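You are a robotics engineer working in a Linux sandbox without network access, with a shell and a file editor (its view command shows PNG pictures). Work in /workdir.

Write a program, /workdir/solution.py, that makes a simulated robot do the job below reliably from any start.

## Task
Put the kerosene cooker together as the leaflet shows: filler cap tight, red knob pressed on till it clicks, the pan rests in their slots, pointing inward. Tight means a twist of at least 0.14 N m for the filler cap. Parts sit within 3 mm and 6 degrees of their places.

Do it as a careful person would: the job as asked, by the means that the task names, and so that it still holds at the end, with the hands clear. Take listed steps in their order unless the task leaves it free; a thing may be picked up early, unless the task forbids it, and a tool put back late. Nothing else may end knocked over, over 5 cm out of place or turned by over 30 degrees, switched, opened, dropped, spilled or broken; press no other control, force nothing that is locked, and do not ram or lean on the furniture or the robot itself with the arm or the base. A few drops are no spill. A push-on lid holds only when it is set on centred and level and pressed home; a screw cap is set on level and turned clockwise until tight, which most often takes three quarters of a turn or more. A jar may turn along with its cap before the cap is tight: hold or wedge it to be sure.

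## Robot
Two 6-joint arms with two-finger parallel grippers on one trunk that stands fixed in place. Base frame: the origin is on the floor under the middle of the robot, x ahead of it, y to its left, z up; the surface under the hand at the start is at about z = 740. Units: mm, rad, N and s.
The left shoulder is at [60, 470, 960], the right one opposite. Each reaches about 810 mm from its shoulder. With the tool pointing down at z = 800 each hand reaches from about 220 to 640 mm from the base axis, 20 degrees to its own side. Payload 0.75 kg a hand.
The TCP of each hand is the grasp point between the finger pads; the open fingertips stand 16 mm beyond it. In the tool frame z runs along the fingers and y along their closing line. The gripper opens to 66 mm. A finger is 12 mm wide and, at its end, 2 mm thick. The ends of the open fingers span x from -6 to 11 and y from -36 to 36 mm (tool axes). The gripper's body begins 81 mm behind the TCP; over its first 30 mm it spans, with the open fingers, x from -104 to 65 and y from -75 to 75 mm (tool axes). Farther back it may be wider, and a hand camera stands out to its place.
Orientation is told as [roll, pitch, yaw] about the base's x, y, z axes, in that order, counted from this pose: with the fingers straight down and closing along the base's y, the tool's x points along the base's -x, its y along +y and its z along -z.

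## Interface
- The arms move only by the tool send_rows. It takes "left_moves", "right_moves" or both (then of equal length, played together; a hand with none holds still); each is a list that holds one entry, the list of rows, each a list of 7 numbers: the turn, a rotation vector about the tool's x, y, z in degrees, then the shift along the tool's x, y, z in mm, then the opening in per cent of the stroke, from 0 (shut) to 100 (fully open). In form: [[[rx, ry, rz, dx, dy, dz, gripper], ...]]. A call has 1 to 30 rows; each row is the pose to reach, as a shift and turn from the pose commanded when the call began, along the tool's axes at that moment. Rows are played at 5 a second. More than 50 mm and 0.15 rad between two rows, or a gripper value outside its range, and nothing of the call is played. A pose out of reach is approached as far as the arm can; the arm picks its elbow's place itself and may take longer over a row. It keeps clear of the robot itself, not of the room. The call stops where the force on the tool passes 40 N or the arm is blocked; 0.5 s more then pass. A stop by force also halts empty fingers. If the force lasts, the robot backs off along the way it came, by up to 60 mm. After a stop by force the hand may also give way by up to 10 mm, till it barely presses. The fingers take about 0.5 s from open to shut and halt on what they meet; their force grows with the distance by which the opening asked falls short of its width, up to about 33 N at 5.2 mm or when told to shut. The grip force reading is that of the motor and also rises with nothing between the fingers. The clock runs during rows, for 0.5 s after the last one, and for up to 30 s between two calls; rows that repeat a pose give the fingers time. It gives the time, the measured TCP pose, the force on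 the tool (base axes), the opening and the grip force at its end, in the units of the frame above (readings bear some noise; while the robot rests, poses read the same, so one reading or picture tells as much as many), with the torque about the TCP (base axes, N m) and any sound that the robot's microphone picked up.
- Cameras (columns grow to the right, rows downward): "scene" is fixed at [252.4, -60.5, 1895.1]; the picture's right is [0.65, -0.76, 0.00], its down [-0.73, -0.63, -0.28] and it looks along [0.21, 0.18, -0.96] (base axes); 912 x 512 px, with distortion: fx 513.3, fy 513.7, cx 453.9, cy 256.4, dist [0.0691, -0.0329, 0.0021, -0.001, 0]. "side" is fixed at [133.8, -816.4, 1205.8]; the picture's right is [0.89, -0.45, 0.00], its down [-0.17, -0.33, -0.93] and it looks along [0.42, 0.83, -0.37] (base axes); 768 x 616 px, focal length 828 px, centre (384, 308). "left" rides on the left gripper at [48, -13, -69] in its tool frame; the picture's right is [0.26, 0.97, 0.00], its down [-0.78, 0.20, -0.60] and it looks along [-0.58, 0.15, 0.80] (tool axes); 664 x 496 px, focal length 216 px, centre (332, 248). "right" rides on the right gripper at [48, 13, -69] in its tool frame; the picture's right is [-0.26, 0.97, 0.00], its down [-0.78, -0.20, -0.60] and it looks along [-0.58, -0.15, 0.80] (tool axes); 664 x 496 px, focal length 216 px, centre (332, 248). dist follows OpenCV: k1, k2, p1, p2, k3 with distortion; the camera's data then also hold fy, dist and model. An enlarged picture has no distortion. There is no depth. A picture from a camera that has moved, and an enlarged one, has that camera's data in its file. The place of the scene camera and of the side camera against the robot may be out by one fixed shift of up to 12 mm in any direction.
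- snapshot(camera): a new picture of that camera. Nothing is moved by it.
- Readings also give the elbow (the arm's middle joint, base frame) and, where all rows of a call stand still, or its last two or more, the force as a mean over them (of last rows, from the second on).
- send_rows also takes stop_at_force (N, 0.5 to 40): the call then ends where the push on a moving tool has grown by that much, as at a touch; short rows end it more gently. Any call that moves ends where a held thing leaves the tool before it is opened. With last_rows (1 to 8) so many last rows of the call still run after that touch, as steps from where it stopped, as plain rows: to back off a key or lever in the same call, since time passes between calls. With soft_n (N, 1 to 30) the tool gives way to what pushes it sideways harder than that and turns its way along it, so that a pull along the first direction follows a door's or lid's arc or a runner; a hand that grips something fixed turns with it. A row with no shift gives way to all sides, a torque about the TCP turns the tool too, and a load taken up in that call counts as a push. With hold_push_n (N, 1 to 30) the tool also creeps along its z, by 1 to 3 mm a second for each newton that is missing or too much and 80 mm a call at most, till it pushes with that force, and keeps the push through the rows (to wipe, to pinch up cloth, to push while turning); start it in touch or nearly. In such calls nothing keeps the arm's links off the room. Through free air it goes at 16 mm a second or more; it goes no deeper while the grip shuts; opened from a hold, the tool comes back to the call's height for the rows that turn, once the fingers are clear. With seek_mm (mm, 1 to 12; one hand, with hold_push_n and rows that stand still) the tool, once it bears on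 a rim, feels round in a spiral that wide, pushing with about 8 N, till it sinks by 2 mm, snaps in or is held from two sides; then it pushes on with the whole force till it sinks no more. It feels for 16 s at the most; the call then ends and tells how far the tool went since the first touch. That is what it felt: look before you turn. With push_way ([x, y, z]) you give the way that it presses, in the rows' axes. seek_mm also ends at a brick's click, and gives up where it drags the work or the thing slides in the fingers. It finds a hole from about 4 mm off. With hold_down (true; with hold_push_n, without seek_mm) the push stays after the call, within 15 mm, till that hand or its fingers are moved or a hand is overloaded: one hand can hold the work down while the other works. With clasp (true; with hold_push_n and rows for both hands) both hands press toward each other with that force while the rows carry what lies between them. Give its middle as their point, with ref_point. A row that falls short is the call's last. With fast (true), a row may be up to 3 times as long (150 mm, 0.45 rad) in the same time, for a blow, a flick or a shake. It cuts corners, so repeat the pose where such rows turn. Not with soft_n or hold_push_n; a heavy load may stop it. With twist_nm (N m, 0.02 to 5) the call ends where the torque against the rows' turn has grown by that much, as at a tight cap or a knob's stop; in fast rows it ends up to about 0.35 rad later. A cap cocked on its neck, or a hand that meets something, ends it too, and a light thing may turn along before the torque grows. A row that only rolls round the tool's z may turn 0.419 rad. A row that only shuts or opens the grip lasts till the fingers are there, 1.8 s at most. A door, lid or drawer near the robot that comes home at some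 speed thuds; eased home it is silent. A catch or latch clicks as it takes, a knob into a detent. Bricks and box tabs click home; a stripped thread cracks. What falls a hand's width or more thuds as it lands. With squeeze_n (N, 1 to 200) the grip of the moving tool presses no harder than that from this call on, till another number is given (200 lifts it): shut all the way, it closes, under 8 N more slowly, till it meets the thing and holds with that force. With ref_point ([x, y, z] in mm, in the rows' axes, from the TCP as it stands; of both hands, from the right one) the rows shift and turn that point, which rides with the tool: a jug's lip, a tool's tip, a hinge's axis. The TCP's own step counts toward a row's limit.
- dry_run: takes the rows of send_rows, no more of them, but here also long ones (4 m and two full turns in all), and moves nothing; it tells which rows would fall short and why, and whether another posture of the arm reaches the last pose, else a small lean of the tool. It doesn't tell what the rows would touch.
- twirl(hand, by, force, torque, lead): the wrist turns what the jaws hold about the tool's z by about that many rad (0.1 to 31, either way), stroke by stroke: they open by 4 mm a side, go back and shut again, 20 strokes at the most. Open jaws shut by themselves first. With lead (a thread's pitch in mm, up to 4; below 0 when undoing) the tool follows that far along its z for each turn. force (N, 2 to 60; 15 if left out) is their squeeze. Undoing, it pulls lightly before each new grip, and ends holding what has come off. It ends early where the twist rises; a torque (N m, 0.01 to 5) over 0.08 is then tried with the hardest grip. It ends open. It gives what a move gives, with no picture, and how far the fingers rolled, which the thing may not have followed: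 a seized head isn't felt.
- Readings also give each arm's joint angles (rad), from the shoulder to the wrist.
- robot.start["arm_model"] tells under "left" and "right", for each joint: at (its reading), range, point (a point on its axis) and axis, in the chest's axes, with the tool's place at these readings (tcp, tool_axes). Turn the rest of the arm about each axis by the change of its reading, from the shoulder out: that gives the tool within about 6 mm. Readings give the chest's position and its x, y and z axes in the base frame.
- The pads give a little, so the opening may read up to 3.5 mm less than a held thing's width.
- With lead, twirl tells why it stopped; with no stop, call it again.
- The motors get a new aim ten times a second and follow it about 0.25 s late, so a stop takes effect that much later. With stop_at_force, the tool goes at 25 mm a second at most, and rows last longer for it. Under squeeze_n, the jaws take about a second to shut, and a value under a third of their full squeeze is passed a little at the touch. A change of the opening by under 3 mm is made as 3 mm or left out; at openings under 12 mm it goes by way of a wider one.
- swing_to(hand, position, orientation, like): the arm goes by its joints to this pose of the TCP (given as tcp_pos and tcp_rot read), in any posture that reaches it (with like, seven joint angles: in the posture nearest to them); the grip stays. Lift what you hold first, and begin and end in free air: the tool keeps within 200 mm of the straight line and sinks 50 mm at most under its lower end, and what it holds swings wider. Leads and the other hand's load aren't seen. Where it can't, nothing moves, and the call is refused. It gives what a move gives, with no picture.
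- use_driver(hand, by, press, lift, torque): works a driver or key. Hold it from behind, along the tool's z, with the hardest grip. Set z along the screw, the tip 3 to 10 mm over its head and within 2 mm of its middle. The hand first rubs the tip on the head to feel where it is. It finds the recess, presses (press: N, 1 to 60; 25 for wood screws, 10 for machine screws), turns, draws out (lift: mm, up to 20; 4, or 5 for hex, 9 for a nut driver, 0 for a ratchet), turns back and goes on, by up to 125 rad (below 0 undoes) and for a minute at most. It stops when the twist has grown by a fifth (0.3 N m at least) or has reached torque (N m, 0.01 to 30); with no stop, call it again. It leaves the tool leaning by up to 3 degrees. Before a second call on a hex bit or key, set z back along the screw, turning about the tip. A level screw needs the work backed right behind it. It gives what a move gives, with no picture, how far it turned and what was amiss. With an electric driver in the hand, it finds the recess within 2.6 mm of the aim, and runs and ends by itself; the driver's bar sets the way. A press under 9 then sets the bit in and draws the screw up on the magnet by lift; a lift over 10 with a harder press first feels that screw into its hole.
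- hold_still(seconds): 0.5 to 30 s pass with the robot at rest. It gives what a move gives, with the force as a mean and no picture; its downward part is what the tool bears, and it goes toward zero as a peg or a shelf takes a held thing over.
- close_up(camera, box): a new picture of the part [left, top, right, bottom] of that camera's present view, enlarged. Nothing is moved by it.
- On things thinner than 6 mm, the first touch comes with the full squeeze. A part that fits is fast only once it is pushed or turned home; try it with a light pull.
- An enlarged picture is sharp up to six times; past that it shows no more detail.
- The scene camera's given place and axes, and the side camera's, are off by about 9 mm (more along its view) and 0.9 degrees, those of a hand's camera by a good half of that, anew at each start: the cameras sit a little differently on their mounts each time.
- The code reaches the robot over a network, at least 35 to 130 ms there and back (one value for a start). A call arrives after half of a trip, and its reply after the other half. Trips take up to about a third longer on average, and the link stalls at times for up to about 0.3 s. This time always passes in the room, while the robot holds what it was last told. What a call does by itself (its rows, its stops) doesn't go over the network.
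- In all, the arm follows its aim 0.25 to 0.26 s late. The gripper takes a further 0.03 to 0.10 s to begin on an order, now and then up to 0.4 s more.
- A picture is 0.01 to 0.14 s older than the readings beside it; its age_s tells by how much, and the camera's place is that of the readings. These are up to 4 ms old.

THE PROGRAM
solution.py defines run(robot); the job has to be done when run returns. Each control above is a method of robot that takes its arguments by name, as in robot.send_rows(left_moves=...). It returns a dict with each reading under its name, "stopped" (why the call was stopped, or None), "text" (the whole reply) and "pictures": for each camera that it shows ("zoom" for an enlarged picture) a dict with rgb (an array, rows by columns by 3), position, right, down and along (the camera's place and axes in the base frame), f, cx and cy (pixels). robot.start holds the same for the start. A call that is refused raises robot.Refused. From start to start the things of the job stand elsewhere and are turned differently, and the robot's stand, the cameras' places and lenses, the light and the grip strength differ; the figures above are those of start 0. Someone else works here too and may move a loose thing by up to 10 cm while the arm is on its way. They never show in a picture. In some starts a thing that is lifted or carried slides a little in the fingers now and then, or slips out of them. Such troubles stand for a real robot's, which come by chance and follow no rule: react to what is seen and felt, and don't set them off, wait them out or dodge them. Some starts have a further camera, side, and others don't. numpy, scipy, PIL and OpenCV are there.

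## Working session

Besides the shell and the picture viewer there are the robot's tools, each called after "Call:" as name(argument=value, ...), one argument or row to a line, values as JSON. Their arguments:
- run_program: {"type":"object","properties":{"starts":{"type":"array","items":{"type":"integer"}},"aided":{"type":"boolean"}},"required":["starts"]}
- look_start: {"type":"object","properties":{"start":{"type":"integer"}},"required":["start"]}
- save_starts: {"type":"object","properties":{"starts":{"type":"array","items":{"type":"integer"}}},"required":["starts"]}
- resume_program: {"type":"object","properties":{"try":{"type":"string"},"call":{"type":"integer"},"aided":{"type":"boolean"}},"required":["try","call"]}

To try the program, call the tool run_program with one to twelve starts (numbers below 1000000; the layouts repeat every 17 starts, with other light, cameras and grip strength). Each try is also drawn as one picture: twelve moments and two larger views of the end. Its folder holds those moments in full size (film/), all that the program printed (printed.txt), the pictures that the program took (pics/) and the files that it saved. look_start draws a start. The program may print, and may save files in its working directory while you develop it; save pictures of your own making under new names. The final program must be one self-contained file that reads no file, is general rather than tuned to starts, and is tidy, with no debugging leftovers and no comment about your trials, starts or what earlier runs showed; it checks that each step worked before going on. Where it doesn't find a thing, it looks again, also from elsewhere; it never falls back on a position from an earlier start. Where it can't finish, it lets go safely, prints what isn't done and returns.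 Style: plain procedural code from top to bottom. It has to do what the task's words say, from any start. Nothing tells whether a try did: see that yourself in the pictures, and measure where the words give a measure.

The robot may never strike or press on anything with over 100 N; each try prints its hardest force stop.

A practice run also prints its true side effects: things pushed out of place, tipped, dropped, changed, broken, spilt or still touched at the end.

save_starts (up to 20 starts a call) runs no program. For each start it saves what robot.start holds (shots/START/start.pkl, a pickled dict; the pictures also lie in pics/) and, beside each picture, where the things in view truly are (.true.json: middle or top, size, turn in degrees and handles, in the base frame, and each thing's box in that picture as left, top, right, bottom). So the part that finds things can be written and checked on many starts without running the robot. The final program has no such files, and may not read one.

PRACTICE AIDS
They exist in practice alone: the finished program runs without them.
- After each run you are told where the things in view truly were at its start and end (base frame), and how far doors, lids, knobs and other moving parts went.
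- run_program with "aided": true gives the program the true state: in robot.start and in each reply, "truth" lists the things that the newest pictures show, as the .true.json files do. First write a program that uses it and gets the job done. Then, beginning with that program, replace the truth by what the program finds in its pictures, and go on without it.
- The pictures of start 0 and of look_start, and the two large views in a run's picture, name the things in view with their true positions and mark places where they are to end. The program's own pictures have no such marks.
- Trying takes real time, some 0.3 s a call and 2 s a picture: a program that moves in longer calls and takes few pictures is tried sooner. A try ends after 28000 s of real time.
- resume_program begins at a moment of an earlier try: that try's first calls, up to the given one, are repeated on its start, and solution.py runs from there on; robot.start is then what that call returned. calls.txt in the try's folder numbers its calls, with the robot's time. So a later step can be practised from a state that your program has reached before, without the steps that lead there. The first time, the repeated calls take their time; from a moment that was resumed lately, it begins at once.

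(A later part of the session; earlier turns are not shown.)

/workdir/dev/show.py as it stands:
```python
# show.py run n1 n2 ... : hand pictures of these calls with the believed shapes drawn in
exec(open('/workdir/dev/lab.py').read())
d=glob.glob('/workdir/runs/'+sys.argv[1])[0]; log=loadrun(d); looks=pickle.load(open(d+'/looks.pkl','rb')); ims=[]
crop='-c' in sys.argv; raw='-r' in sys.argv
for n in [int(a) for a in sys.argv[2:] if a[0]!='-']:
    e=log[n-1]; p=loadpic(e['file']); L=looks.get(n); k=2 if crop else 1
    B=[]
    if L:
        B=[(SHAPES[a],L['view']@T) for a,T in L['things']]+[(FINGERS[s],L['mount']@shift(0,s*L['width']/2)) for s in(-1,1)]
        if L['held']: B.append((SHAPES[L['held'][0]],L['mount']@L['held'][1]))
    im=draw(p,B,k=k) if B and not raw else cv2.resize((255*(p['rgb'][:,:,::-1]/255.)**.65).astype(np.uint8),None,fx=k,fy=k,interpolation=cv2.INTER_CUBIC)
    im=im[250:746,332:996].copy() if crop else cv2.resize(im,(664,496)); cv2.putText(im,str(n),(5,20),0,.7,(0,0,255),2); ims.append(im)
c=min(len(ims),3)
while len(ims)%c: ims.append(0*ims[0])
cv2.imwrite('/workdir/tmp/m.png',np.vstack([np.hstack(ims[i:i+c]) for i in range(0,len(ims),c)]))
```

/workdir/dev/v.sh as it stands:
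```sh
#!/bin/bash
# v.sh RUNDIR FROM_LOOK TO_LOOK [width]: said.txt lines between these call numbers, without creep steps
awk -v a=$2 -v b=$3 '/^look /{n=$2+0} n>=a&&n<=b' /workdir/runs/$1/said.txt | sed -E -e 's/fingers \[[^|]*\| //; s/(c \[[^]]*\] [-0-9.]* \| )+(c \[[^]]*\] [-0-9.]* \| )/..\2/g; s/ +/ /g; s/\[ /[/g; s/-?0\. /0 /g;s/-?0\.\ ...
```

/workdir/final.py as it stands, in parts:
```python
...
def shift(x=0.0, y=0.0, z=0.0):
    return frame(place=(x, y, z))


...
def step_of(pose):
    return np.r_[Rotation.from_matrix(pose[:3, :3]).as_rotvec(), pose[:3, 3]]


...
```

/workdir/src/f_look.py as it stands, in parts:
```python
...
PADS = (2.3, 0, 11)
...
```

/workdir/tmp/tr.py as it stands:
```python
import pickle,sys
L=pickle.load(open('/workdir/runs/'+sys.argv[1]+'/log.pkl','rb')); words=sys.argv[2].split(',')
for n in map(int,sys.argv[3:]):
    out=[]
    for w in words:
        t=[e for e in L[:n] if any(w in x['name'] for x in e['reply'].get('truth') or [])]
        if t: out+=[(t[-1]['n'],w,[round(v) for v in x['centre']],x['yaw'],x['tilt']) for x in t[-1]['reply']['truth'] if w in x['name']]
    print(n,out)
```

```bash
cd /workdir; cat src/h_work.py; cat src/d_arm.py
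```

```text
# ---------------------------------------------------------------- taking and setting down

def goal_of(arm, target, offset, height):
    """The tool's pose at which it, or the part that it holds, is at an offset from the target, and raised by the height."""
    pose = shift(z=height) @ (target["pose"] @ offset if target else offset)
    return pose @ inv(arm["holds"]["grip"]) if arm["holds"] else pose


def working_point(arm):
    return arm["holds"]["grip"][:3, 3] if arm["holds"] else PADS


def align(job, arm, target, offset, height, mm):
    """Move, look and correct till the hand is that near to its goal."""
    for attempt in range(6):
        settle(job, arm, goal_of(arm, target, offset, height), 0.8 * mm, working_point(arm))
        look(job, arm, target)
        miss, angle = miss_of(arm, goal_of(arm, target, offset, height), working_point(arm))
        say("miss", miss, "%.1f" % np.degrees(angle))  # DEBUG
        if norm(miss * (1, 1, 0.5)) < mm * (1 + attempt / 4) and angle < 0.015 * (1 + mm):
            return
    raise Trouble(f"the {arm['hand']} hand does not come to its place")


def take(job, arm, thing, grip):
    """Close the fingers on a thing, with the tool at this pose in the thing's frame."""
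    _, width, opening = HOLDS[thing["kind"]]
    aslant = thing["kind"] == "lying drum" or lean(thing["pose"]) > 0.1
    ready, rise = (grip @ shift(z=-30), 0) if aslant else (grip, rise_of(thing["kind"]) + 10)
    park_arms(job, but=arm)
    travel(job, arm, goal_of(arm, thing, ready, rise + 30), opening)
    look(job, arm, thing)
    align(job, arm, thing, ready, rise, min((opening - width) / 4, 3))
    align(job, arm, thing, grip, 0, 1.6)
    set_opening(job, arm, 0)
    say("width", arm["width"])  # DEBUG
    if not holds_firmly(arm, thing):
        raise Trouble(f"the fingers missed the {thing['name']}")


def holds_firmly(arm, thing):
    width = HOLDS[thing["kind"]][1]
    return max(width - 5, 0.3) < arm["width"] < width + 4


def pick_up(job, thing, plan):
    arm, turn = plan["arm"], inv(thing["pose"]) @ plan["start"]
    take(job, arm, thing, turn @ plan["grip"])
    thing["planned"], thing["fitted"], thing["seat"], arm["holds"] = inv(plan["grip"]), 0, None, thing
    thing["grip"] = squared(inv(tool_pose(arm)) @ thing["pose"] @ turn, thing["planned"])
    glide(job, arm, shift(z=rise_of(thing["kind"]) + 10) @ tool_pose(arm), 8)
    look(job, arm)


def release(job, arm, opening, kind):
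    """Open the fingers where they are, and rise above the kind of thing that they held."""
    drive(job, arm, [arm["joints"]])
    set_opening(job, arm, opening)
    glide(job, arm, lifted(arm, tool_pose(arm), rise_of(kind) + 12), 8)


def set_down(job, arm, spot, height):
    """Stand the held part on the table, feeling the way down from this height on."""
    thing, kind = arm["holds"], arm["holds"]["kind"]
    travel(job, arm, goal_of(arm, None, spot, height + 30))
    look(job, arm)
    align(job, arm, None, spot, height, 4)
    creep(job, arm, goal_of(arm, None, spot, -2), working_point(arm), 4)
    pose, thing["grip"], arm["holds"] = tool_pose(arm) @ thing["grip"], None, None
    if lean(spot) > 1:
        pose, thing["kind"] = pose @ SHAPES[kind]["tip"], FALLEN[kind][0]
        suspect(thing)
    thing["pose"] = on_table(*pose[:2, 3], heading(pose))
    release(job, arm, HOLDS[kind][2], thing["kind"])
    look(job, arm, thing)


def move_part(job, thing, plan):
    """Take a part to another spot on the table; one that is still in the hand after a setback may hang lower than it seems."""
    if not np.isfinite(plan["cost"]):
        raise Trouble(f"there is no way to move the {thing['name']}")
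    say("\n==== move", thing["name"], thing["kind"], plan["arm"]["hand"], plan["goal"][:2, 3], "%.1f" % plan["cost"], "lean %.0f" % np.degrees(lean(plan["goal"])), "tilt %.0f" % np.degrees(np.arccos(min(1, -plan["grip"][2, 2]))))  # DEBUG
    height = 12 if thing["grip"] is None else 34
    if thing["grip"] is None:
        pick_up(job, thing, plan)
    set_down(job, plan["arm"], plan["goal"], height)


def drag_tank(job, drag):
    """Clear the way, then draw the tank along by a post, turning the hand as the tank turns."""
    tank, arm, grip = job["things"]["tank"], drag["arm"], drag["grip"]
    way = np.vstack([columns_of([dict(tank, pose=pose)]) for pose in drag["passed"]])
    for thing in drag["blockers"]:
        inspect(job, thing)
        plan = plan_aside(job, thing, nearest_arm(job, thing["pose"][:3, 3])["shoulder"], 430, way)
        if not np.isfinite(plan["cost"]):
            thing["toll"] += 6
            return
        move_part(job, thing, plan)
    say("\n==== drag", arm["hand"], np.round(drag["way"]), drag["passed"][-1][:2, 3])  # DEBUG
    take(job, arm, tank, grip)
    job["drags"] += 1
    goal, sag = flat(moved(drag["passed"][-1] @ grip, PADS)), arm["sag"]
    for _ in range(int(abs(drag["way"]) / 12) + 5):
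        pads = flat(moved(tool_pose(arm), PADS))
        if abs(goal - pads) < 8 or abs(pads - flat(moved(tank["pose"] @ grip, PADS))) > 7:
            break
        step = (goal - pads) * min(20 / abs(goal - pads), 1)
        glide(job, arm, towed_pose(tank["pose"], drag["post"], step) @ grip, 8)
        put(job, tank, towed_pose(tank["pose"], drag["post"], flat(moved(tool_pose(arm), PADS)) - pads))
        look(job, arm, tank)
        say("at", tank["pose"][:2, 3], "%.0f" % np.degrees(heading(tank["pose"])), step_of(inv(tank["pose"] @ grip) @ tool_pose(arm)) * (57, 57, 57, 1, 1, 1), arm["width"])  # DEBUG
    arm["sag"] = sag
    release(job, arm, HOLDS["tank"][2], "tank")
    look(job, arm, tank)


# ---------------------------------------------------------------- arms
# Joints: waist, shoulder, elbow, forearm roll, wrist pitch, wrist roll; all zero is the arm stretched along x.

AXES = np.eye(3)[[2, 1, 1, 0, 1, 0]]
FLANGE = spin(np.pi / 2, (0, 1, 0))
LOWEST, HIGHEST = np.array([-2.4, -2.6, 0.4, -1.4, 0.27, -2.85]), np.array([2.4, -0.17, 2.55, 1.4, 2.1, 2.85])
BOUNDS = LOWEST - 0.15, HIGHEST + (0.08, 0.08, 0.08, 0.08, 0.08, 0.15)
SLACK = np.array([0.006, 0.011, 0.005, 0, 0, 0.005])
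STIFFNESS = np.array([60, 120, 100, 40, 40, 10]) * 1000.0
FIXED_ERRORS = np.r_[0.015, 0.03, 0.04, 0.03, 0.04, 0.04, 0.02, 0.04, 0.04, [0.01] * 3, [1.5] * 3, 0.004, 0.004, 0.015, 15, 15, 3]
LOCAL_ERRORS = np.r_[[0.006] * 3, [1.5] * 3]


class Trouble(Exception):
    """A step did not go as planned."""


def new_arm(start, hand):
    model = start["arm_model"][hand]
    shoulder, elbow, wrist = np.array(model["point"])[[1, 3, 5]]
    arm = {"hand": hand, "shoulder": shoulder + start["chest position"],
           "links": norm([elbow - shoulder, wrist - elbow, model["tcp"] - wrist], axis=1),
           "opening": 66.0, "sag": np.zeros(6), "holds": None,
           "errors": np.zeros(27), "doubt": np.diag(np.r_[FIXED_ERRORS, LOCAL_ERRORS] ** 2), "looked from": np.zeros(6)}
    take_reading(arm, start)
    arm["aim"] = arm["read"]
    arm["mount"], arm["fitted"] = inv(picture_of(start["pictures"][hand])["pose"]) @ arm["read"], 0.5
    return arm


def take_reading(arm, reply):
    hand = arm["hand"]
    turn = Rotation.from_euler("xyz", reply[hand + "_tcp_rot"]).as_matrix() @ np.diag([-1, 1, -1])
    arm["read"], arm["width"] = frame(turn, reply[hand + "_tcp_pos"]), reply[hand + "_grip_width"]
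    arm["joints"], arm["push"] = joints_for(arm, arm["read"]), reply[hand + "_wrist_force"][2]


def chain(arm, joints):
    """The frames of the six joints, and last the tool's pose."""
    frames, pose = [], shift(*arm["shoulder"])
    for turn, length in zip(rotation(AXES * np.reshape(joints, (6, 1))), (0, 0, *arm["links"][:2], 0, 0)):
        pose = pose @ frame(turn, (length, 0, 0))
        frames.append(pose)
    return np.array(frames + [pose @ shift(arm["links"][2]) @ FLANGE])


def joints_for(arm, poses):
    """The joints for a pose or a stack of poses; out of reach the elbow comes out straight."""
    upper, fore, hand = arm["links"]
    x, y, z = np.moveaxis(poses[..., :3, 3] - hand * poses[..., :3, 2] - arm["shoulder"], -1, 0)
    span = np.sqrt(x * x + y * y + z * z)
    elbow = np.arccos(np.clip((span ** 2 - upper ** 2 - fore ** 2) / (2 * upper * fore), -1, 1))
    waist = np.arctan2(y, x)
    shoulder = -np.arcsin(z / span) - np.arctan2(fore * np.sin(elbow), upper + fore * np.cos(elbow))
    forearm = Rotation.from_euler("ZY", np.stack([waist, shoulder + elbow], -1).reshape(-1, 2)).as_matrix()
    rest = forearm.reshape(poses[..., :3, :3].shape).swapaxes(-1, -2) @ poses[..., :3, :3] @ FLANGE[:3, :3].T
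    return np.stack([waist, shoulder, elbow, np.arctan2(rest[..., 1, 0], -rest[..., 2, 0]),
                     np.arccos(np.clip(rest[..., 0, 0], -1, 1)), np.arctan2(rest[..., 0, 1], rest[..., 0, 2])], -1)


def true_joints(arm, poses):
    return joints_for(arm, shift(*-arm["errors"][18:21]) @ poses)


def joint_steps(frames, place):
    """How each joint turns the tool and moves this place on it, along the base's axes."""
    axes = np.einsum("ijk,ik->ij", frames[:6, :3, :3], AXES)
    return np.c_[axes, np.cross(axes, place - frames[:6, :3, 3])].T


def error_basis(arm, joints):
    """How the arm's unknown errors move the tool, as a step along the tool's axes.

    They are the joints' zeros, their give under gravity, the tool's mount, the map's place, and a local remainder.
    """
    frames = chain(arm, joints)
    tool = frames[6]
    by_joint, levers = joint_steps(frames, tool[:3, 3]), joint_steps(frames, moved(tool, (0, 0, -130)))[5] / 400
    by_map = np.eye(6)
    by_map[3:, :3] = np.cross(np.eye(3), tool[:3, 3] - (450, 0, TABLE)).T
    to_tool = np.kron(np.eye(2), tool[:3, :3].T)
    return np.c_[to_tool @ np.c_[by_joint, (by_joint * levers)[:, [1, 2, 4]]], np.eye(6), to_tool @ by_map, to_tool]


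def kept_errors(arm, joints):
    """The share of each error that carries over from the last look to these joints."""
    apart = norm((joints - arm["looked from"]) * (1, 1, 1, 1, 1, 0.5))
    return np.r_[np.ones(21), np.full(6, np.exp(-apart))]


def error_at(arm, joints):
    return pose_of(error_basis(arm, joints) @ (arm["errors"] * kept_errors(arm, joints)))


def tool_pose(arm):
    """Where the tool truly is."""
    return arm["read"] @ error_at(arm, arm["joints"])


def reading_for(arm, pose):
    """The joints as they read when the tool truly is at this pose."""
    joints = true_joints(arm, pose)
    for _ in range(3):
        joints = joints_for(arm, pose @ inv(error_at(arm, np.clip(joints, *BOUNDS))))
    return joints


def send(job, arm, aims, **options):
    """Play these aims, with the arm's opening; gives why the robot stopped, or None."""
    hand = arm["hand"]
    for first in range(0, len(aims), 30):
        steps = [step_of(inv(arm["aim"]) @ aim) for aim in aims[first:first + 30]]
        rows = [[*np.degrees(step[:3]), *step[3:], arm["opening"] / 0.66] for step in steps]
        reply = job["robot"].send_rows(**{hand + "_moves": [np.clip(rows, -1e4, [1e4] * 6 + [100]).tolist()]}, **options)
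        take_reading(arm, reply)
        job["heard"] += str(reply.get("heard"))
        stopped = reply["stopped"] or next((key for key in reply if "out of reach" in key), None)
        arm["aim"] = arm["read"] if stopped else aims[first + len(steps) - 1]
        if stopped:
            return stopped
    return None


def between(first, last, mm, angle=0.1):
    """Poses on the straight way from the first to the last, at most so far apart; the first is left out."""
    step = step_of(inv(first) @ last)
    count = int(max(norm(step[3:]) / mm, norm(step[:3]) / angle)) + 1
    return list(first @ pose_of(np.outer(np.arange(1, count + 1) / count, step)))


def drive(job, arm, course, **options):
    """Take the arm through these joint readings, leading each joint by its sag and by its friction's slack."""
    aims, before, far = [arm["aim"]], arm["joints"], norm(course[-1] - arm["joints"]) > 0.2
    for joints in course:
        reach = norm(chain(arm, joints)[4, :2, 3] - arm["shoulder"][:2])
        lead = arm["sag"] + np.clip((joints - before) / 0.002, -1, 1) * SLACK
        lead += np.array([0, -0.012, -0.006, 0, 0, 0]) * max(reach - 350, 0) / 220
        aims += between(aims[-1], chain(arm, np.clip(joints + lead, *BOUNDS))[6], 45, 0.14)
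        before = joints
    stopped = send(job, arm, aims[1:], **options)
    if stopped:
        raise Trouble(f"the {arm['hand']} arm stopped: {stopped}")
    arm["sag"] = np.clip(arm["sag"] + (0.8 if far else 0.35) * (before - arm["joints"]), -0.1, 0.1)


def glide(job, arm, goal, mm=20, **options):
    """Move the tool straight to a true pose."""
    drive(job, arm, [reading_for(arm, pose) for pose in between(tool_pose(arm), goal, mm)], **options)


def miss_of(arm, goal, point):
    """How far a point that rides with the tool is from where the goal puts it (base axes), and the angle that is left."""
    pose = tool_pose(arm)
    return moved(goal, point) - moved(pose, point), norm(step_of(inv(pose) @ goal)[:3])


def settle(job, arm, goal, mm=1.5, point=(0, 0, 0), tries=8):
    """Move to a true pose in free air, and correct till the point is that near sideways."""
    joints = reading_for(arm, goal)
    if abs(joints - np.clip(joints, *BOUNDS)).max() > 0.03:
        raise Trouble(f"the {arm['hand']} hand cannot reach its place")
    for attempt in range(tries):
        miss, angle = miss_of(arm, goal, point)
        if norm(miss * (1, 1, 0.5)) < mm * (1 + attempt / tries) and angle < 0.012 * (1 + mm):
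            break
        if miss[2] < 0 and arm["push"] > 14:
            raise Trouble(f"the {arm['hand']} hand meets something on its way down")
        glide(job, arm, goal)


def creep(job, arm, goal, point, mm):
    """Sink to a true pose in short steps that keep the point within so many mm of its line; ends early where it is held up."""
    heights, forces, sag = [], [], arm["sag"]
    while True:
        miss, _ = miss_of(arm, goal, point)
        heights.append(-miss[2])
        forces.append(arm["push"])
        say("c", miss, forces[-1])  # DEBUG
        if heights[-1] < 0.7:
            return
        patience = 4 if min(forces[-2:]) > np.median(forces) + 3.5 else 9
        if len(heights) > patience and max(heights[-patience - 1:]) - heights[-1] < 1.2:
            arm["sag"] = sag
            return
        step = 2.0 if norm(miss[:2]) < mm else 0.9
        drive(job, arm, [reading_for(arm, shift(z=heights[-1] - step) @ goal)])


def press(job, arm, goal, point, force):
    """Bend the joints one step further toward a downward push of this force at a point, and keep it on the goal's line."""
    frames = chain(arm, arm["joints"])
    down = (arm["push"] - force) * joint_steps(frames, moved(frames[6], point))[5] / STIFFNESS
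    aside = reading_for(arm, shift(*miss_of(arm, goal, point)[0][:2]) @ tool_pose(arm)) - arm["joints"]
    send(job, arm, between(arm["aim"], chain(arm, joints_for(arm, arm["aim"]) + 0.55 * down + 0.4 * aside)[6], 3))


def set_opening(job, arm, mm, **options):
    arm["opening"] = float(np.clip(mm, 0, 66))
    return send(job, arm, [arm["aim"]], **options)
```

```bash
cd /workdir; python3 dev/show.py 047_start144 391 393 398 404 418 439
```

```text
(no output)
```

View /workdir/tmp/m.png

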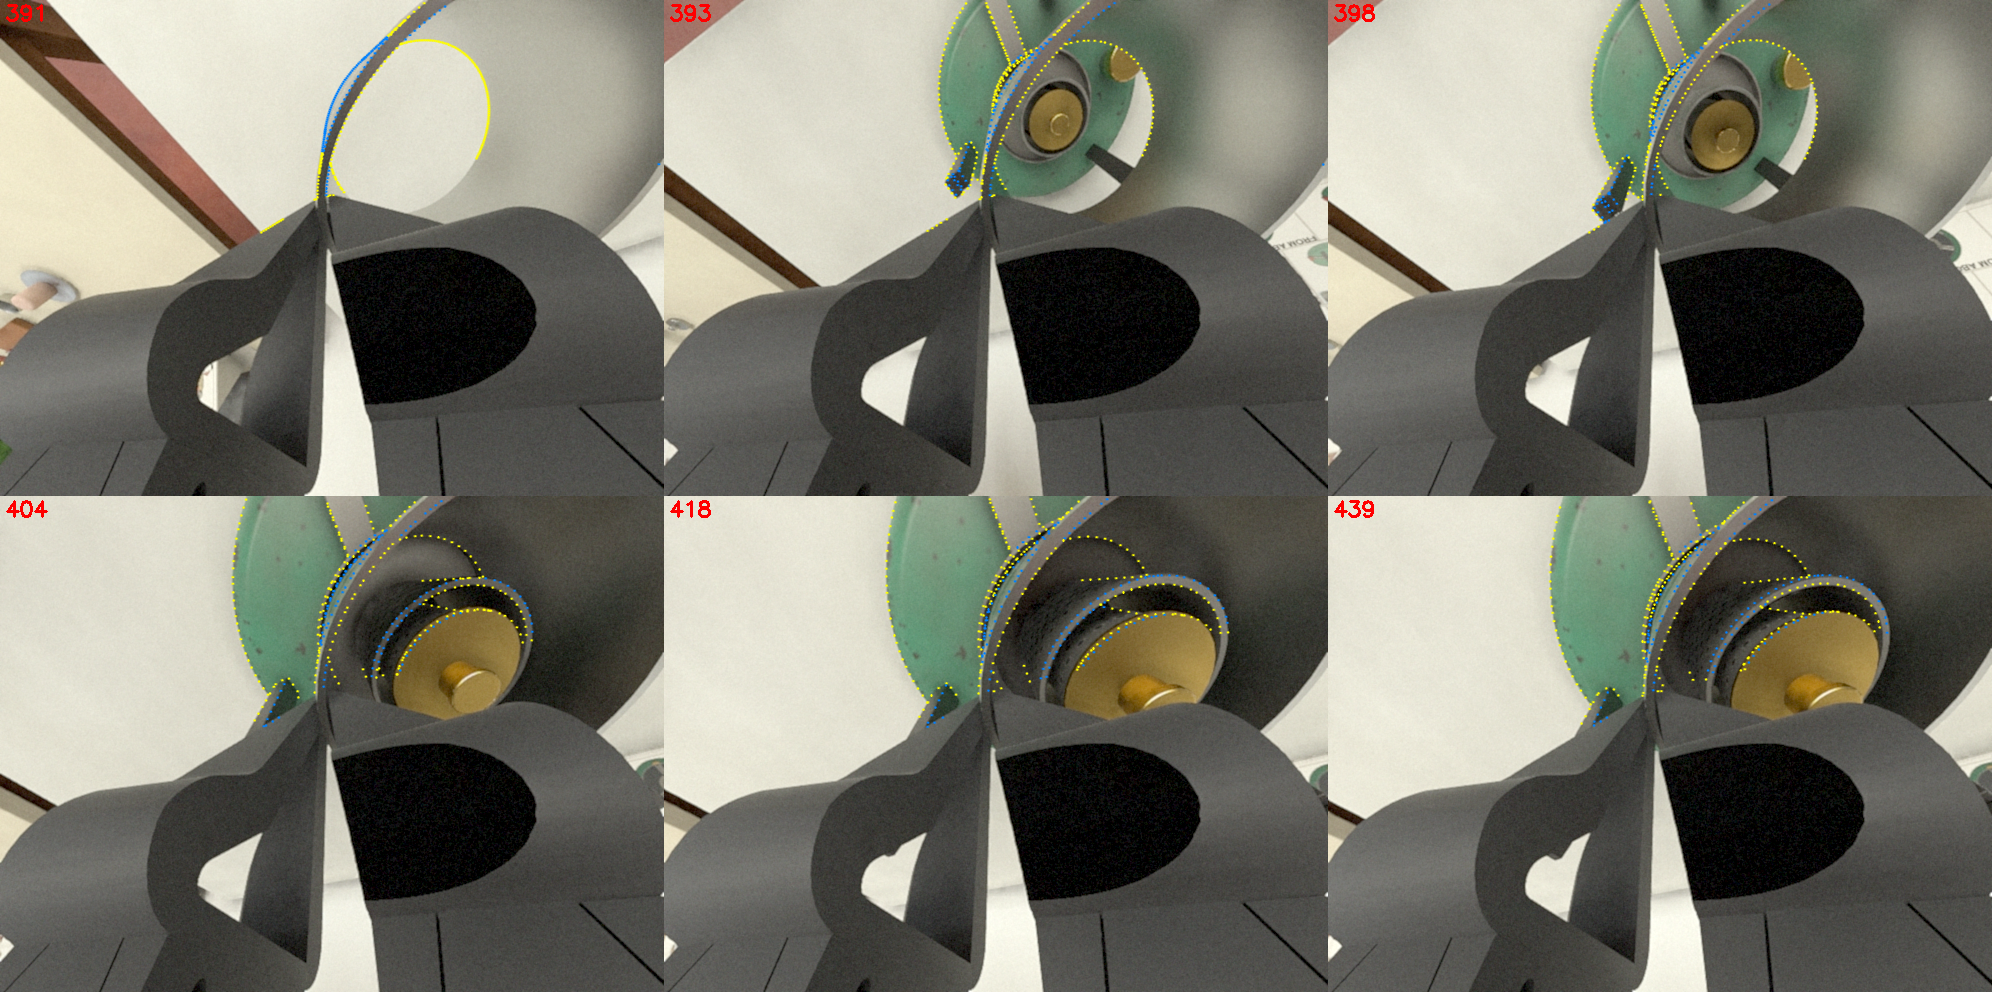

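```bash
cd /workdir; cat > tmp/upjump.py <<'E'
exec(open('/workdir/dev/lab.py').read())
import collections
D=collections.defaultdict(list)
for f in sorted(glob.glob('/workdir/runs/04[0-9]_start*/looks.pkl')):
    looks=pickle.load(open(f,'rb')); first=None; prev=None
    for n in sorted(looks):
        L=looks[n]
        if not L['held'] or (first and first[0]!=L['held'][0]):
            if first: D[first[0]].append((round(min(ups),1),round(max(ups),1),f.split('/')[-2],n0))
            first=None
        if not L['held']: continue
        if first is None: first=L['held']; ups=[0]; n0=n
        st=step_of(inv(shift(*PADS))@L['held'][1]@inv(first[1])@shift(*PADS))
        ups.append(float(st[3:]@L['tool'][2,:3]))
for k,v in D.items():
    print(k,len(v),'UP',[x for x in sorted(v,key=lambda x:-x[1]) if x[1]>2][:12]); print('    DOWN',[x for x in sorted(v) if x[0]<-2.5][:12])
E
python3 tmp/upjump.py; grep -n "slid" -B12 -A6 src/g_plan.py | sed -n 1,60p
```

```text
cap 96 UP []
    DOWN [(-4.3, 0.0, '040_start83', 39), (-3.6, 0.0, '043_start108', 67), (-3.3, 0.0, '042_start116', 83), (-2.6, 0.1, '040_start88', 114)]
knob 87 UP []
    DOWN [(-5.1, 0.1, '042_start118', 369), (-2.8, 0.0, '040_start86', 204), (-2.7, 0.0, '046_start135', 295), (-2.6, 0.0, '042_start115', 222)]
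narrow sleeve 85 UP []
    DOWN [(-11.7, 0.0, '045_start208', 275), (-5.8, 0.0, '042_start116', 268), (-5.8, 0.0, '047_start150', 266), (-5.6, 0.0, '041_start105', 312), (-4.8, 0.0, '046_start134', 245), (-4.2, 0.0, '047_start148', 288), (-4.1, 0.2, '046_start142', 260), (-3.2, 0.0, '043_start124', 404), (-2.8, 0, '042_start115', 501)]
spreader 79 UP []
    DOWN []
wide sleeve 94 UP []
    DOWN [(-10.6, 0, '045_start208', 39), (-10.5, 0.0, '043_start121', 363), (-6.8, 0.1, '041_start99', 471), (-6.1, 0, '040_start88', 478), (-3.8, 0.0, '047_start149', 424), (-2.8, 0.1, '043_start124', 510), (-2.6, 0.1, '042_start108', 348)]
drum 84 UP [(-0.1, 8.1, '047_start144', 387), (-0.3, 7.4, '047_start144', 561), (-2.7, 3.5, '046_start131', 428), (-0.2, 2.2, '043_start108', 398)]
    DOWN [(-12.9, 0.1, '047_start148', 413), (-7.3, 0.3, '046_start137', 546), (-4.3, 0.2, '047_start145', 455), (-3.1, 0.0, '045_start212', 403), (-2.7, 3.5, '046_start131', 428)]
rest 356 UP [(-0.1, 14.1, '040_start94', 624), (-0.1, 4.1, '040_start89', 613), (0, 3.7, '040_start91', 722), (-0.1, 3.1, '042_start118', 947), (-0.1, 3.1, '047_start153', 852), (-0.1, 3.0, '043_start108', 686), (0, 2.5, '041_start107', 660), (-0.0, 2.4, '042_start117', 823), (-0.5, 2.2, '040_start93', 764), (-0.2, 2.2, '042_start118', 1004), (0, 2.2, '047_start144', 867)]
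    DOWN [(-10.3, 0.0, '040_start85', 907), (-7.1, 0, '040_start86', 621), (-7.0, 0, '042_start114', 707), (-6.6, 0.0, '045_start212', 616), (-5.6, 0.0, '040_start85', 850), (-5.1, 0.0, '042_start111', 670), (-4.5, 0.0, '046_start142', 463), (-4.5, 0.4, '040_start90', 705), (-4.2, 0, '042_start108', 1547), (-3.8, 0.0, '042_start111', 623), (-3.6, 0.0, '042_start116', 658), (-3.5, 0, '043_start121', 620)]
ring 81 UP []
    DOWN [(-5.5, 0, '043_start121', 700), (-5.2, 0, '041_start105', 617), (-3.7, 0.0, '045_start212', 567), (-3.4, 0.0, '047_start149', 569), (-3.4, 0.0, '047_start151', 489), (-3.1, 0, '042_start111', 583), (-3.0, 0, '042_start116', 569), (-2.7, 0, '042_start109', 517), (-2.7, 0.0, '042_start115', 825)]
left-side rest 6 UP []
    DOWN []
upended rest 6 UP []
    DOWN []
right-side rest 6 UP []
    DOWN [(-3.3, 0, '042_start117', 640)]
44-    return room.min(0)
45-
46-
47-def lifted(arm, pose, height):
48-    """The pose raised by so much, and leaning toward the shoulder or away from it as little as the joints ask."""
49-    axis, leans = unit(np.cross(pose[:3, 3] - arm["shoulder"], UP)), np.radians(np.arange(-60, 61, 2))
50-    poses = np.tile(shift(z=height) @ pose, (len(leans), 1, 1))
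51-    poses[:, :3, :3] = rotation(np.outer(leans, axis)) @ pose[:3, :3]
52-    joints = true_joints(arm, poses)
53-    return poses[np.argmin(abs(joints - np.clip(joints, LOWEST, HIGHEST))[:, 1:5].sum(1) + 0.05 * abs(leans))]
54-
55-
56:def slid_by(thing):
57-    """How far a held part has sunk in the fingers."""
58-    return moved(inv(thing["grip"]), PADS)[2] - HOLDS[thing["kind"]][0][2]
59-
60-
61-def travel(job, arm, goal, opening=None, watchful=False):
62-    """Go up, across above everything, and down to the goal, with a new opening from the top on.
63-
64:    If watchful, a part that has slid on the way up is not taken across.
65-    """
66-    start, columns = tool_pose(arm), columns_of(standing(job))
67-    carried = moved(arm["holds"]["grip"], SHAPES[arm["holds"]["kind"]]["corners"][::3]) if arm["holds"] else np.zeros((0, 3))
68-    for height in np.arange(max(start[2, 3], goal[2, 3]), 1200, 15):
69-        first, last = [true_joints(arm, lifted(arm, pose, height - pose[2, 3])) for pose in (start, goal)]
70-        count = int(abs((last - first) * (16, 12, 12, 8, 8, 8)).max()) + 2
71-        across = [shift(*arm["errors"][18:21]) @ chain(arm, joints)[6] for joints in np.linspace(first, last, count)]
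72-        fine = np.array([pose for a, b in zip(across, across[1:]) for pose in [a] + between(a, b, 15)])
73-        if clearance(arm, fine, max(arm["opening"], opening or 0), columns, carried).min() > 28:
74-            break
75-    up, down = [[lifted(arm, pose, rise) for rise in np.arange(height - pose[2, 3], 0, -25)[1:]] + [lifted(arm, pose, 0)]
76-                for pose in (start, goal)]
77-    for leg in np.array_split([lifted(arm, start, 0)] * (not up[1:]) + up[-2::-1], 2 if watchful and up[2:] else 1):
78-        drive(job, arm, [reading_for(arm, pose) for pose in leg])
79-        if watchful:
80-            look(job, arm)
81:            say("slid %.1f" % slid_by(arm["holds"]))  # DEBUG
82:            if slid_by(arm["holds"]) > 4:
83:                raise Trouble(f"the {arm['holds']['name']} slides in the fingers")
84-    arm["opening"] = opening or arm["opening"]
85-    drive(job, arm, [reading_for(arm, pose) for pose in across + down])
86-
87-
88-def park(job, arm):
89-    """Take the arm out of the other's way and out of the scene camera's view."""
```

```bash
cd /workdir; dev/v.sh 047_start148 399 459 220; python3 tmp/tr.py 047_start148 drum 413 417 420 425 430 435 440 445 450 455 459; dev/v.sh 046_start137 476 590 220;  dev/v.sh 047_start145 443 505 220
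```

```text
look 399 | drum 5 0.76 905 [0.1 0.1 0.2 -0.5 0.4 -0.5] | tank 5 0.69 4082 [0.1 -0.1 0 0 -0.2 0.3] | measure 0.79 489 [0.1 0.6 0 -0.7 -0.4 -0.9] | 
SEATED wide sleeve 1 [0.1 0.6 0 -0.7 -0.4 -0.9] | 
CHECKPOINT 399 | 
drag total -0.6 0 | 
==== mount drum right 2.7 tilt 0 | 
look 402 | tank 10 0.00 0 [0 0 0 0 0 0] | drum 1 0.82 932 [0.4 0.1 0 -1. -1.5 1.8] | 
look 404 | tank 10 0.00 0 [0 0 0 0 0 0] | drum 1 0.77 933 [0 0.1 0 0.2 -0.4 -0.7] | miss [-0.7 -2.2 -0.6] 0.4 | 
look 408 | tank 10 0.00 0 [0 0 0 0 0 0] | drum 1 0.69 1112 [0 0 0 0.1 -0.5 -0.7] | miss [0.4 -1. 2.6] 0.3 | 
look 410 | tank 10 0.00 0 [0 0 0 0 0 0] | drum 1 0.68 1113 [0 0 0 0 0.2 0 ] | miss [0.6 -0.2 2.5] 0.3 | width 1.7 | 
look 413 | grip 0.65 0.51 [-0.1 -0.1 0.3 -0.2 -0.3 0.9] | tank 10 0.00 0 [0 0 0 0 0 0] | 
look 415 | grip 0.69 0.50 [0.1 0.1 0 0 -0.1 -0.1] | tank 10 0.00 0 [0 0 0 0 0 0] | slid -1.5 | 
look 417 | grip 0.67 0.52 [0.1 0 0 0 0 0 ] | tank 10 0.42 145 [0.2 -0.1 0 -0.5 -1.1 0.4] | slid -1.5 | 
look 419 | grip 0.26 0.74 [0.1 1.3 -0.1 -0.1 0.1 13. ] | ring 4 0.48 140 [-0.9 -0.2 0.3 -0.2 4.6 0.8] | tank 6 0.70 2341 [0 0.5 -0.4 1.4 -6.4 0.4] | 
look 426 | grip 0.72 0.71 [0 0 0 0 0 0.1] | ring 4 0.44 163 [-0.2 -0.1 0.1 -0.5 1.4 0.2] | tank 6 0.71 2481 [0.2 0.2 0 -0.2 -1.6 -0.7] | miss [-1.4 -1.5 -2.4] 0.5 | 
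look 428 | grip 0.72 0.72 [0 0 0 0 0 0] | ring 4 0.47 163 [-0.1 -0.1 0 -0.5 0.8 0.1] | tank 6 0.75 2434 [0.1 0.1 0 0.5 -0.3 -0.4] | miss [-0.5 -1. -1. ] 0.4 | 
look 431 | grip 0.73 0.74 [0.1 0.3 0 0 -0.1 -0.3] | ring 4 0.42 140 [-0.1 -0.1 0.1 -0.4 1.3 0.3] | tank 6 0.61 2914 [0.2 0.2 0.2 0.7 0 -0.4] | miss [1.1 -0.8 -0.3] 0.4 | ..c [-0.5 -0.9 -1. ] 7.8 | 
look 446 | grip 0.67 0.77 [-0.2 -0.6 -0.5 0.5 -0.4 0.2] | ring 4 0.51 125 [-0.1 0 0 -0.4 0.6 0.2] | tank 6 0.65 2896 [0 0 -0.1 0.7 -0.2 -0.4] | 
above 0.9 [] | 
look 450 | ring 4 0.50 147 [0 0 0 -0.2 0.1 0 ] | tank 6 0.68 3050 [0.1 0.2 0.1 -0.6 0.3 0 ] | measure 0.71 691 [0.4 -0.6 0 0.9 -0.2 -0.5] | 
SEATED drum 1 [0.4 -0.6 0 0.9 -0.2 -0.5] | 
look 453 | ring 4 0.75 591 [-0.3 0.1 -0.5 1.8 1.8 -0.5] | tank 6 0.65 2839 [0.1 0 0.5 -4.3 -5.2 0.3] | measure 0.44 261 [-0.3 -0.7 0 0.1 0.5 1. ] | 
SEATED spreader 1.5 [-0.3 -0.7 0 0.1 0.5 1. ] | 
look 456 | ring 4 0.74 581 [0 0.1 -0.2 0.4 0.1 0.1] | tank 6 0.68 2264 [0.1 0 0.1 -1.6 -1.4 -0.1] | measure 0.77 225 [-0.2 0.1 0 -0.2 0.1 -1.3] | 
SEATED wide sleeve 1.5 [-0.2 0.1 0 -0.2 0.1 -1.3] | 
look 459 | ring 4 0.81 541 [-0.1 0 -0.1 0.2 0.4 -0.1] | tank 6 0.70 2039 [0 0 -0.1 0.4 -0.4 0.4] | measure 0.84 388 [0.5 0.6 0 -0.1 -0.6 -0.7] | 
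SEATED drum 1.5 [0.5 0.6 0 -0.1 -0.6 -0.7] | 
CHECKPOINT 459 | 
drag total 4.1 2875 | 
413 [(413, 'drum', [587, -284, 805], -60.0, 1)]
417 [(417, 'drum', [589, -283, 969], -61.0, 0)]
420 [(420, 'drum', [435, -80, 960], -115.0, 1)]
425 [(425, 'drum', [437, -78, 963], -115.0, 1)]
430 [(430, 'drum', [436, -78, 876], -115.0, 1)]
435 [(435, 'drum', [437, -78, 870], -115.0, 1)]
440 [(440, 'drum', [438, -79, 860], -115.0, 1)]
445 [(445, 'drum', [437, -78, 859], -115.0, 0)]
450 [(450, 'drum', [437, -78, 859], -115.0, 0)]
455 [(455, 'drum', [437, -78, 859], -115.0, 0)]
459 [(459, 'drum', [437, -78, 859], -115.0, 0)]
look 476 | drum 5 0.70 792 [0 0.1 0.1 0.1 0.2 0.2] | tank 5 0.61 2643 [0 -0.2 -0.1 0.3 0.1 0 ] | measure 0.75 522 [0.1 0.7 0 1. 0.4 -0.5] | 
SEATED wide sleeve 1 [0.1 0.7 0 1. 0.4 -0.5] | 
CHECKPOINT 476 | 
drag total -0.6 0 | 
==== mount drum right 4.2 tilt 32 | 
look 479 | tank 10 0.00 0 [0 0 0 0 0 0] | drum 1 0.86 747 [0.1 0.4 0 -0.4 0.8 1.6] | 
look 483 | tank 10 0.00 0 [0 0 0 0 0 0] | drum 1 0.80 761 [0 0 0 0 -0.1 -0.4] | miss [0.2 -1.6 0.1] 0.1 | 
look 485 | tank 10 0.00 0 [0 0 0 0 0 0] | drum 1 0.63 338 [0 0 0 -0.1 -0.5 -0.1] | miss [-0.4 -1.6 -0.6] 0.3 | 
look 488 | tank 10 0.00 0 [0 0 0 0 0 0] | drum 1 0.57 332 [0 0 0 -0.1 0.2 0.1] | miss [1. -0.6 1.9] 0.2 | width 2.4 | 
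look 491 | grip 0.74 0.76 [-3.1 -2.1 0.7 1.3 -0.8 -1.1] | tank 10 0.00 0 [0 0 0 0 0 0] | 
look 493 | grip 0.78 0.79 [-0.2 0 0 0.1 0 -0.1] | tank 10 0.00 0 [0 0 0 0 0 0] | slid -2.2 | 
look 495 | grip 0.83 0.81 [-0.1 0 -0.1 0 0 -0.1] | tank 10 0.00 0 [0 0 0 0 0 0] | slid -2.3 | 
look 497 | grip 0.80 0.78 [0.1 0 -0.1 0 0 -0.1] | ring 4 0.00 0 [0 0 0 0 0 0] | tank 6 0.83 207 [0.1 -0.1 0 -0.7 -0.1 -0.2] | 
look 501 | grip 0.83 0.83 [0 -0.2 0 -0.1 0 -0.1] | ring 4 0.00 0 [0 0 0 0 0 0] | tank 6 0.90 283 [0 0 0 -0.3 0.5 -0.4] | miss [0 0.2 -2.8] 0.4 | 
look 505 | grip 0.82 0.61 [0.1 0 0 -0.1 0 -0.1] | ring 4 0.00 0 [0 0 0 0 0 0] | tank 6 0.61 1463 [0.6 0 0.5 0.8 0.1 0 ] | miss [0 0.9 -0.2] 0.8 | ..c [-1. -0.6 -0.7] 9.4 | 
look 527 | grip 0.83 0.83 [-0.1 -0.1 0.3 -0.2 0.1 -0.1] | ring 4 0.00 0 [0 0 0 0 0 0] | tank 6 0.81 1316 [-0.5 -0.1 -0.5 -0.3 -0.9 -0.1] | 
above 0.6 [] | 
look 531 | ring 4 0.85 143 [-0.2 0 -0.3 -0.2 0.6 0.2] | tank 6 0.56 1928 [0.1 -0.1 -0.2 0.7 0.1 -0.5] | measure 0.60 519 [0.3 0 0 -3.3 0.8 -2.1] | 
SEATED drum 1 [0.3 0 0 -3.3 0.8 -2.1] | 
CHECKPOINT 531 | 
drag total -0.6 0 | 
==== mount drum right 5.2 tilt 16 | 
look 534 | tank 10 0.67 2262 [0.2 -0.1 0.2 0.5 1.3 0.3] | drum 1 0.66 614 [0.1 0 0 0.4 -0.3 0.8] | 
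look 536 | tank 10 0.64 2400 [0 -0.1 -0.4 -0.4 -0.1 -0.8] | drum 1 0.57 473 [0 0 0 0.5 0.6 0.2] | miss [-0.6 -0.9 4.1] 0.4 | 
look 540 | tank 10 0.57 2052 [-0.1 0 -0.1 -0.2 -0.4 -0.4] | drum 1 0.67 319 [0 -0.1 0 0.1 0 -1. ] | miss [-0.8 0.1 3.5] 0.4 | 
look 543 | tank 10 0.67 2112 [0.2 0 0.1 0.2 0.5 1.1] | drum 1 0.68 407 [0 0 0 -0.1 -0.4 -1.1] | miss [1. 0 1.8] 0.5 | width 1.8 | 
look 546 | grip 0.62 0.72 [-0.6 0.3 -0.1 0.3 -0.2 -0.9] | tank 10 0.61 1970 [-0.1 0 0 0.2 0 1.1] | 
look 548 | grip 0.79 0.79 [0 0 0.1 0 0 0 ] | tank 10 0.59 1832 [0 -0.1 0.1 0.2 -0.3 -0.2] | slid -2.0 | 
look 550 | grip 0.80 0.79 [-0.1 -0.1 -0.1 0 0 -0.3] | tank 10 0.82 1350 [-0.1 0 0.1 0.3 0.4 0.8] | slid -2.3 | 
look 552 | grip 0.34 0.50 [1. -2.2 1.2 0.5 0.2 7.5] | free 0.40 0.94 [0.7 -3.9 0.5 1.5 0.1 7.3] | ring 4 0.82 64 [-0.1 -0.1 0 -0.2 0.2 -0.2] | tank 6 0.74 1505 [0 0 -0.2 -0.6 -0.5 1.5] | 
look 555 | grip 0.86 0.87 [0 0 0 0 0 0] | ring 4 0.00 0 [0 0 0 0 0 0] | tank 6 0.73 1862 [0 -0.1 0.2 0 0 -0.3] | miss [-1.2 1.1 -1. ] 0.3 | 
look 557 | grip 0.76 0.79 [0 0.1 0 0 0 -0.1] | ring 4 0.58 196 [0 0.1 0 0.2 0 0.2] | tank 6 0.67 2079 [-0.1 -0.2 -0.5 -0.5 0.3 0.2] | miss [0.2 -0.1 -2.8] 0.6 | ..c [-1.3 -0.5 -1.7] 5.4 | 
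look 577 | grip 0.77 0.77 [0.1 0.7 0 -0.1 0 -0.1] | ring 4 0.65 223 [0 0 0 0 -0.1 0.2] | tank 6 0.64 1831 [0 -0.1 0 -0.3 0.2 -0.4] | 
above 1.5 [] | 
look 581 | ring 4 0.59 936 [0 -0.1 -0.1 -0.1 -0.8 0.3] | tank 6 0.70 2232 [-0.1 0 0 0.7 0.8 0.3] | measure 0.72 712 [0.3 -0.7 0 -0.8 0 -0.4] | 
SEATED drum 1 [0.3 -0.7 0 -0.8 0 -0.4] | 
look 584 | ring 4 0.68 961 [0 0.1 0 -1. 0 0.6] | tank 6 0.69 3195 [-0.1 -0.1 0.6 1.1 0.8 0.2] | measure 0.69 292 [0.3 -0.1 0 -1.1 0 1.9] | 
SEATED spreader 1.5 [0.3 -0.1 0 -1.1 0 1.9] | 
look 587 | ring 4 0.75 948 [0 0.1 0 -0.2 0 0.3] | tank 6 0.76 2471 [-0.1 -0.1 -0.2 -0.3 -0.5 -0.1] | measure 0.64 263 [0.3 -0.4 0 -0.5 -0.1 -2.3] | 
SEATED wide sleeve 1.5 [0.3 -0.4 0 -0.5 -0.1 -2.3] | 
look 590 | ring 4 0.75 966 [-0.1 0 -0.1 0 0.1 0.1] | tank 6 0.69 2217 [0 -0.1 0 0.2 0.3 0 ] | measure 0.78 497 [0.3 -0.7 0 0.3 0.2 -0.4] | 
SEATED drum 1.5 [0.3 -0.7 0 0.3 0.2 -0.4] | 
CHECKPOINT 590 | 
drag total 2.9 1453 | 
==== drag left (-39+92j) [365.1 32.7] | 
look 443 | drum 5 0.62 968 [0.1 0.1 -0.1 -0.4 -0.2 0.5] | tank 5 0.71 3055 [0 0 0 0.3 0.3 -0.2] | measure 0.73 572 [0.1 0.7 0 0.8 -0.2 -1. ] | 
SEATED wide sleeve 1 [0.1 0.7 0 0.8 -0.2 -1. ] | 
CHECKPOINT 443 | 
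drag total -0.6 0 | 
==== mount drum right 2.2 tilt 0 | 
look 446 | tank 10 0.65 721 [0 0.4 0.2 -2.6 1.9 -0.6] | drum 1 0.82 979 [0.2 0.1 0 3. -1.8 1. ] | 
look 448 | tank 10 0.54 542 [-0.1 0 0.1 -1.2 0.6 -0.7] | drum 1 0.75 1009 [0.2 0.1 0 1.3 -0.6 0.6] | miss [0.1 -2.2 -0.1] 0.6 | 
look 452 | tank 10 0.43 181 [0 0 -0.1 0.3 0.1 0 ] | drum 1 0.70 1205 [0.3 -0.4 0 -0.2 0 -0.7] | miss [0.4 -1. 2.3] 0.8 | width 1.8 | 
look 455 | grip 0.74 0.74 [-0.5 0.2 0.2 -0.2 -0.6 0.6] | tank 10 0.78 250 [-0.1 0.1 0.1 -0.9 0.9 -0.1] | 
look 457 | grip 0.71 0.71 [-0.1 0 0 0 -0.1 -0.1] | tank 10 0.48 1042 [0 0.1 0.1 0.5 0.1 0.6] | slid -1.9 | 
look 459 | grip 0.72 0.72 [0.1 -0.1 0 0 -0.1 -0.1] | tank 10 0.55 1480 [0 0 0 0.1 -0.1 -0.3] | slid -1.9 | 
look 461 | grip 0.68 0.64 [0 0.1 0 0 0.1 -0.1] | ring 4 0.00 0 [0 0 0 0 0 0] | tank 6 0.58 2566 [0.1 -0.2 -0.2 -1.4 0.3 0.1] | 
look 464 | grip 0.63 0.62 [0 0 0 0 0 0] | free 0.80 0.79 [0 0 0 0 0 0.1] | ring 4 0.00 0 [0 0 0 0 0 0] | tank 6 0.60 2908 [0 0.1 -0.1 -0.7 -0.3 0.3] | miss [-0.8 -0.5 1.1] 0.5 | 
look 466 | grip 0.44 0.53 [0.6 1.4 -0.1 -0.1 -0.2 6.2] | free 0.46 0.79 [0.9 2. 0.2 -0.5 0.1 4.3] | ring 4 0.00 0 [0 0 0 0 0 0] | tank 6 0.53 2693 [0 0 0.1 0.1 0.3 -0.6] | miss [1.5 -0.6 3. ] 2.1 | 
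look 471 | grip 0.58 0.47 [-0.1 0 0 0 -0.1 -0.1] | free 0.79 0.77 [0 0 0 0 0 0] | ring 4 0.00 0 [0 0 0 0 0 0] | tank 6 0.54 2867 [0 0 0 -0.2 0.1 0.3] | miss [-0.2 0.3 0.1] 0.1 | ..c [-0.6 -0.6 -1.3] 9.9 | 
look 492 | grip 0.51 0.58 [-0.2 -1.6 -0.4 0.2 -0.3 3.2] | free 0.69 0.69 [0.4 0.5 0.1 0 0 0.1] | ring 4 0.00 0 [0 0 0 0 0 0] | tank 6 0.52 2855 [0 0.1 0.2 0.1 0.1 0.2] | 
above 1.1 [] | 
look 496 | ring 4 0.00 0 [0 0 0 0 0 0] | tank 6 0.58 2983 [0 0 -0.2 -0.1 -0.1 -0.1] | measure 0.60 756 [0.6 -0.4 0 0.4 -0.4 -0.7] | 
SEATED drum 1 [0.6 -0.4 0 0.4 -0.4 -0.7] | 
look 499 | ring 4 0.67 791 [0 0.2 -0.2 0.5 0.4 0.4] | tank 6 0.56 2933 [0.1 0 0 -1. 0.5 0.2] | measure 0.66 278 [0 0.3 0 0.6 0.1 2.1] | 
SEATED spreader 1.5 [0 0.3 0 0.6 0.1 2.1] | 
look 502 | ring 4 0.70 852 [0 0 -0.1 0 0.2 0.3] | tank 6 0.63 2507 [0.1 -0.1 0.4 -0.3 -0.3 -0.3] | measure 0.63 236 [-0.1 -0.2 0 -0.3 0.1 -0.9] | 
SEATED wide sleeve 1.5 [-0.1 -0.2 0 -0.3 0.1 -0.9] | 
look 505 | ring 4 0.74 864 [0 0.1 0.1 -0.5 0 0.3] | tank 6 0.61 2288 [0 -0.1 -0.2 1.1 0.5 0.1] | measure 0.70 450 [0.9 0.2 0 -0.6 -0.6 0.3] | 
SEATED drum 1.5 [0.9 0.2 0 -0.6 -0.6 0.3] | 
CHECKPOINT 505 | 
drag total 2.9 348 | 
==== drag left (-29+27j) [329.9 5.5] | 
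```

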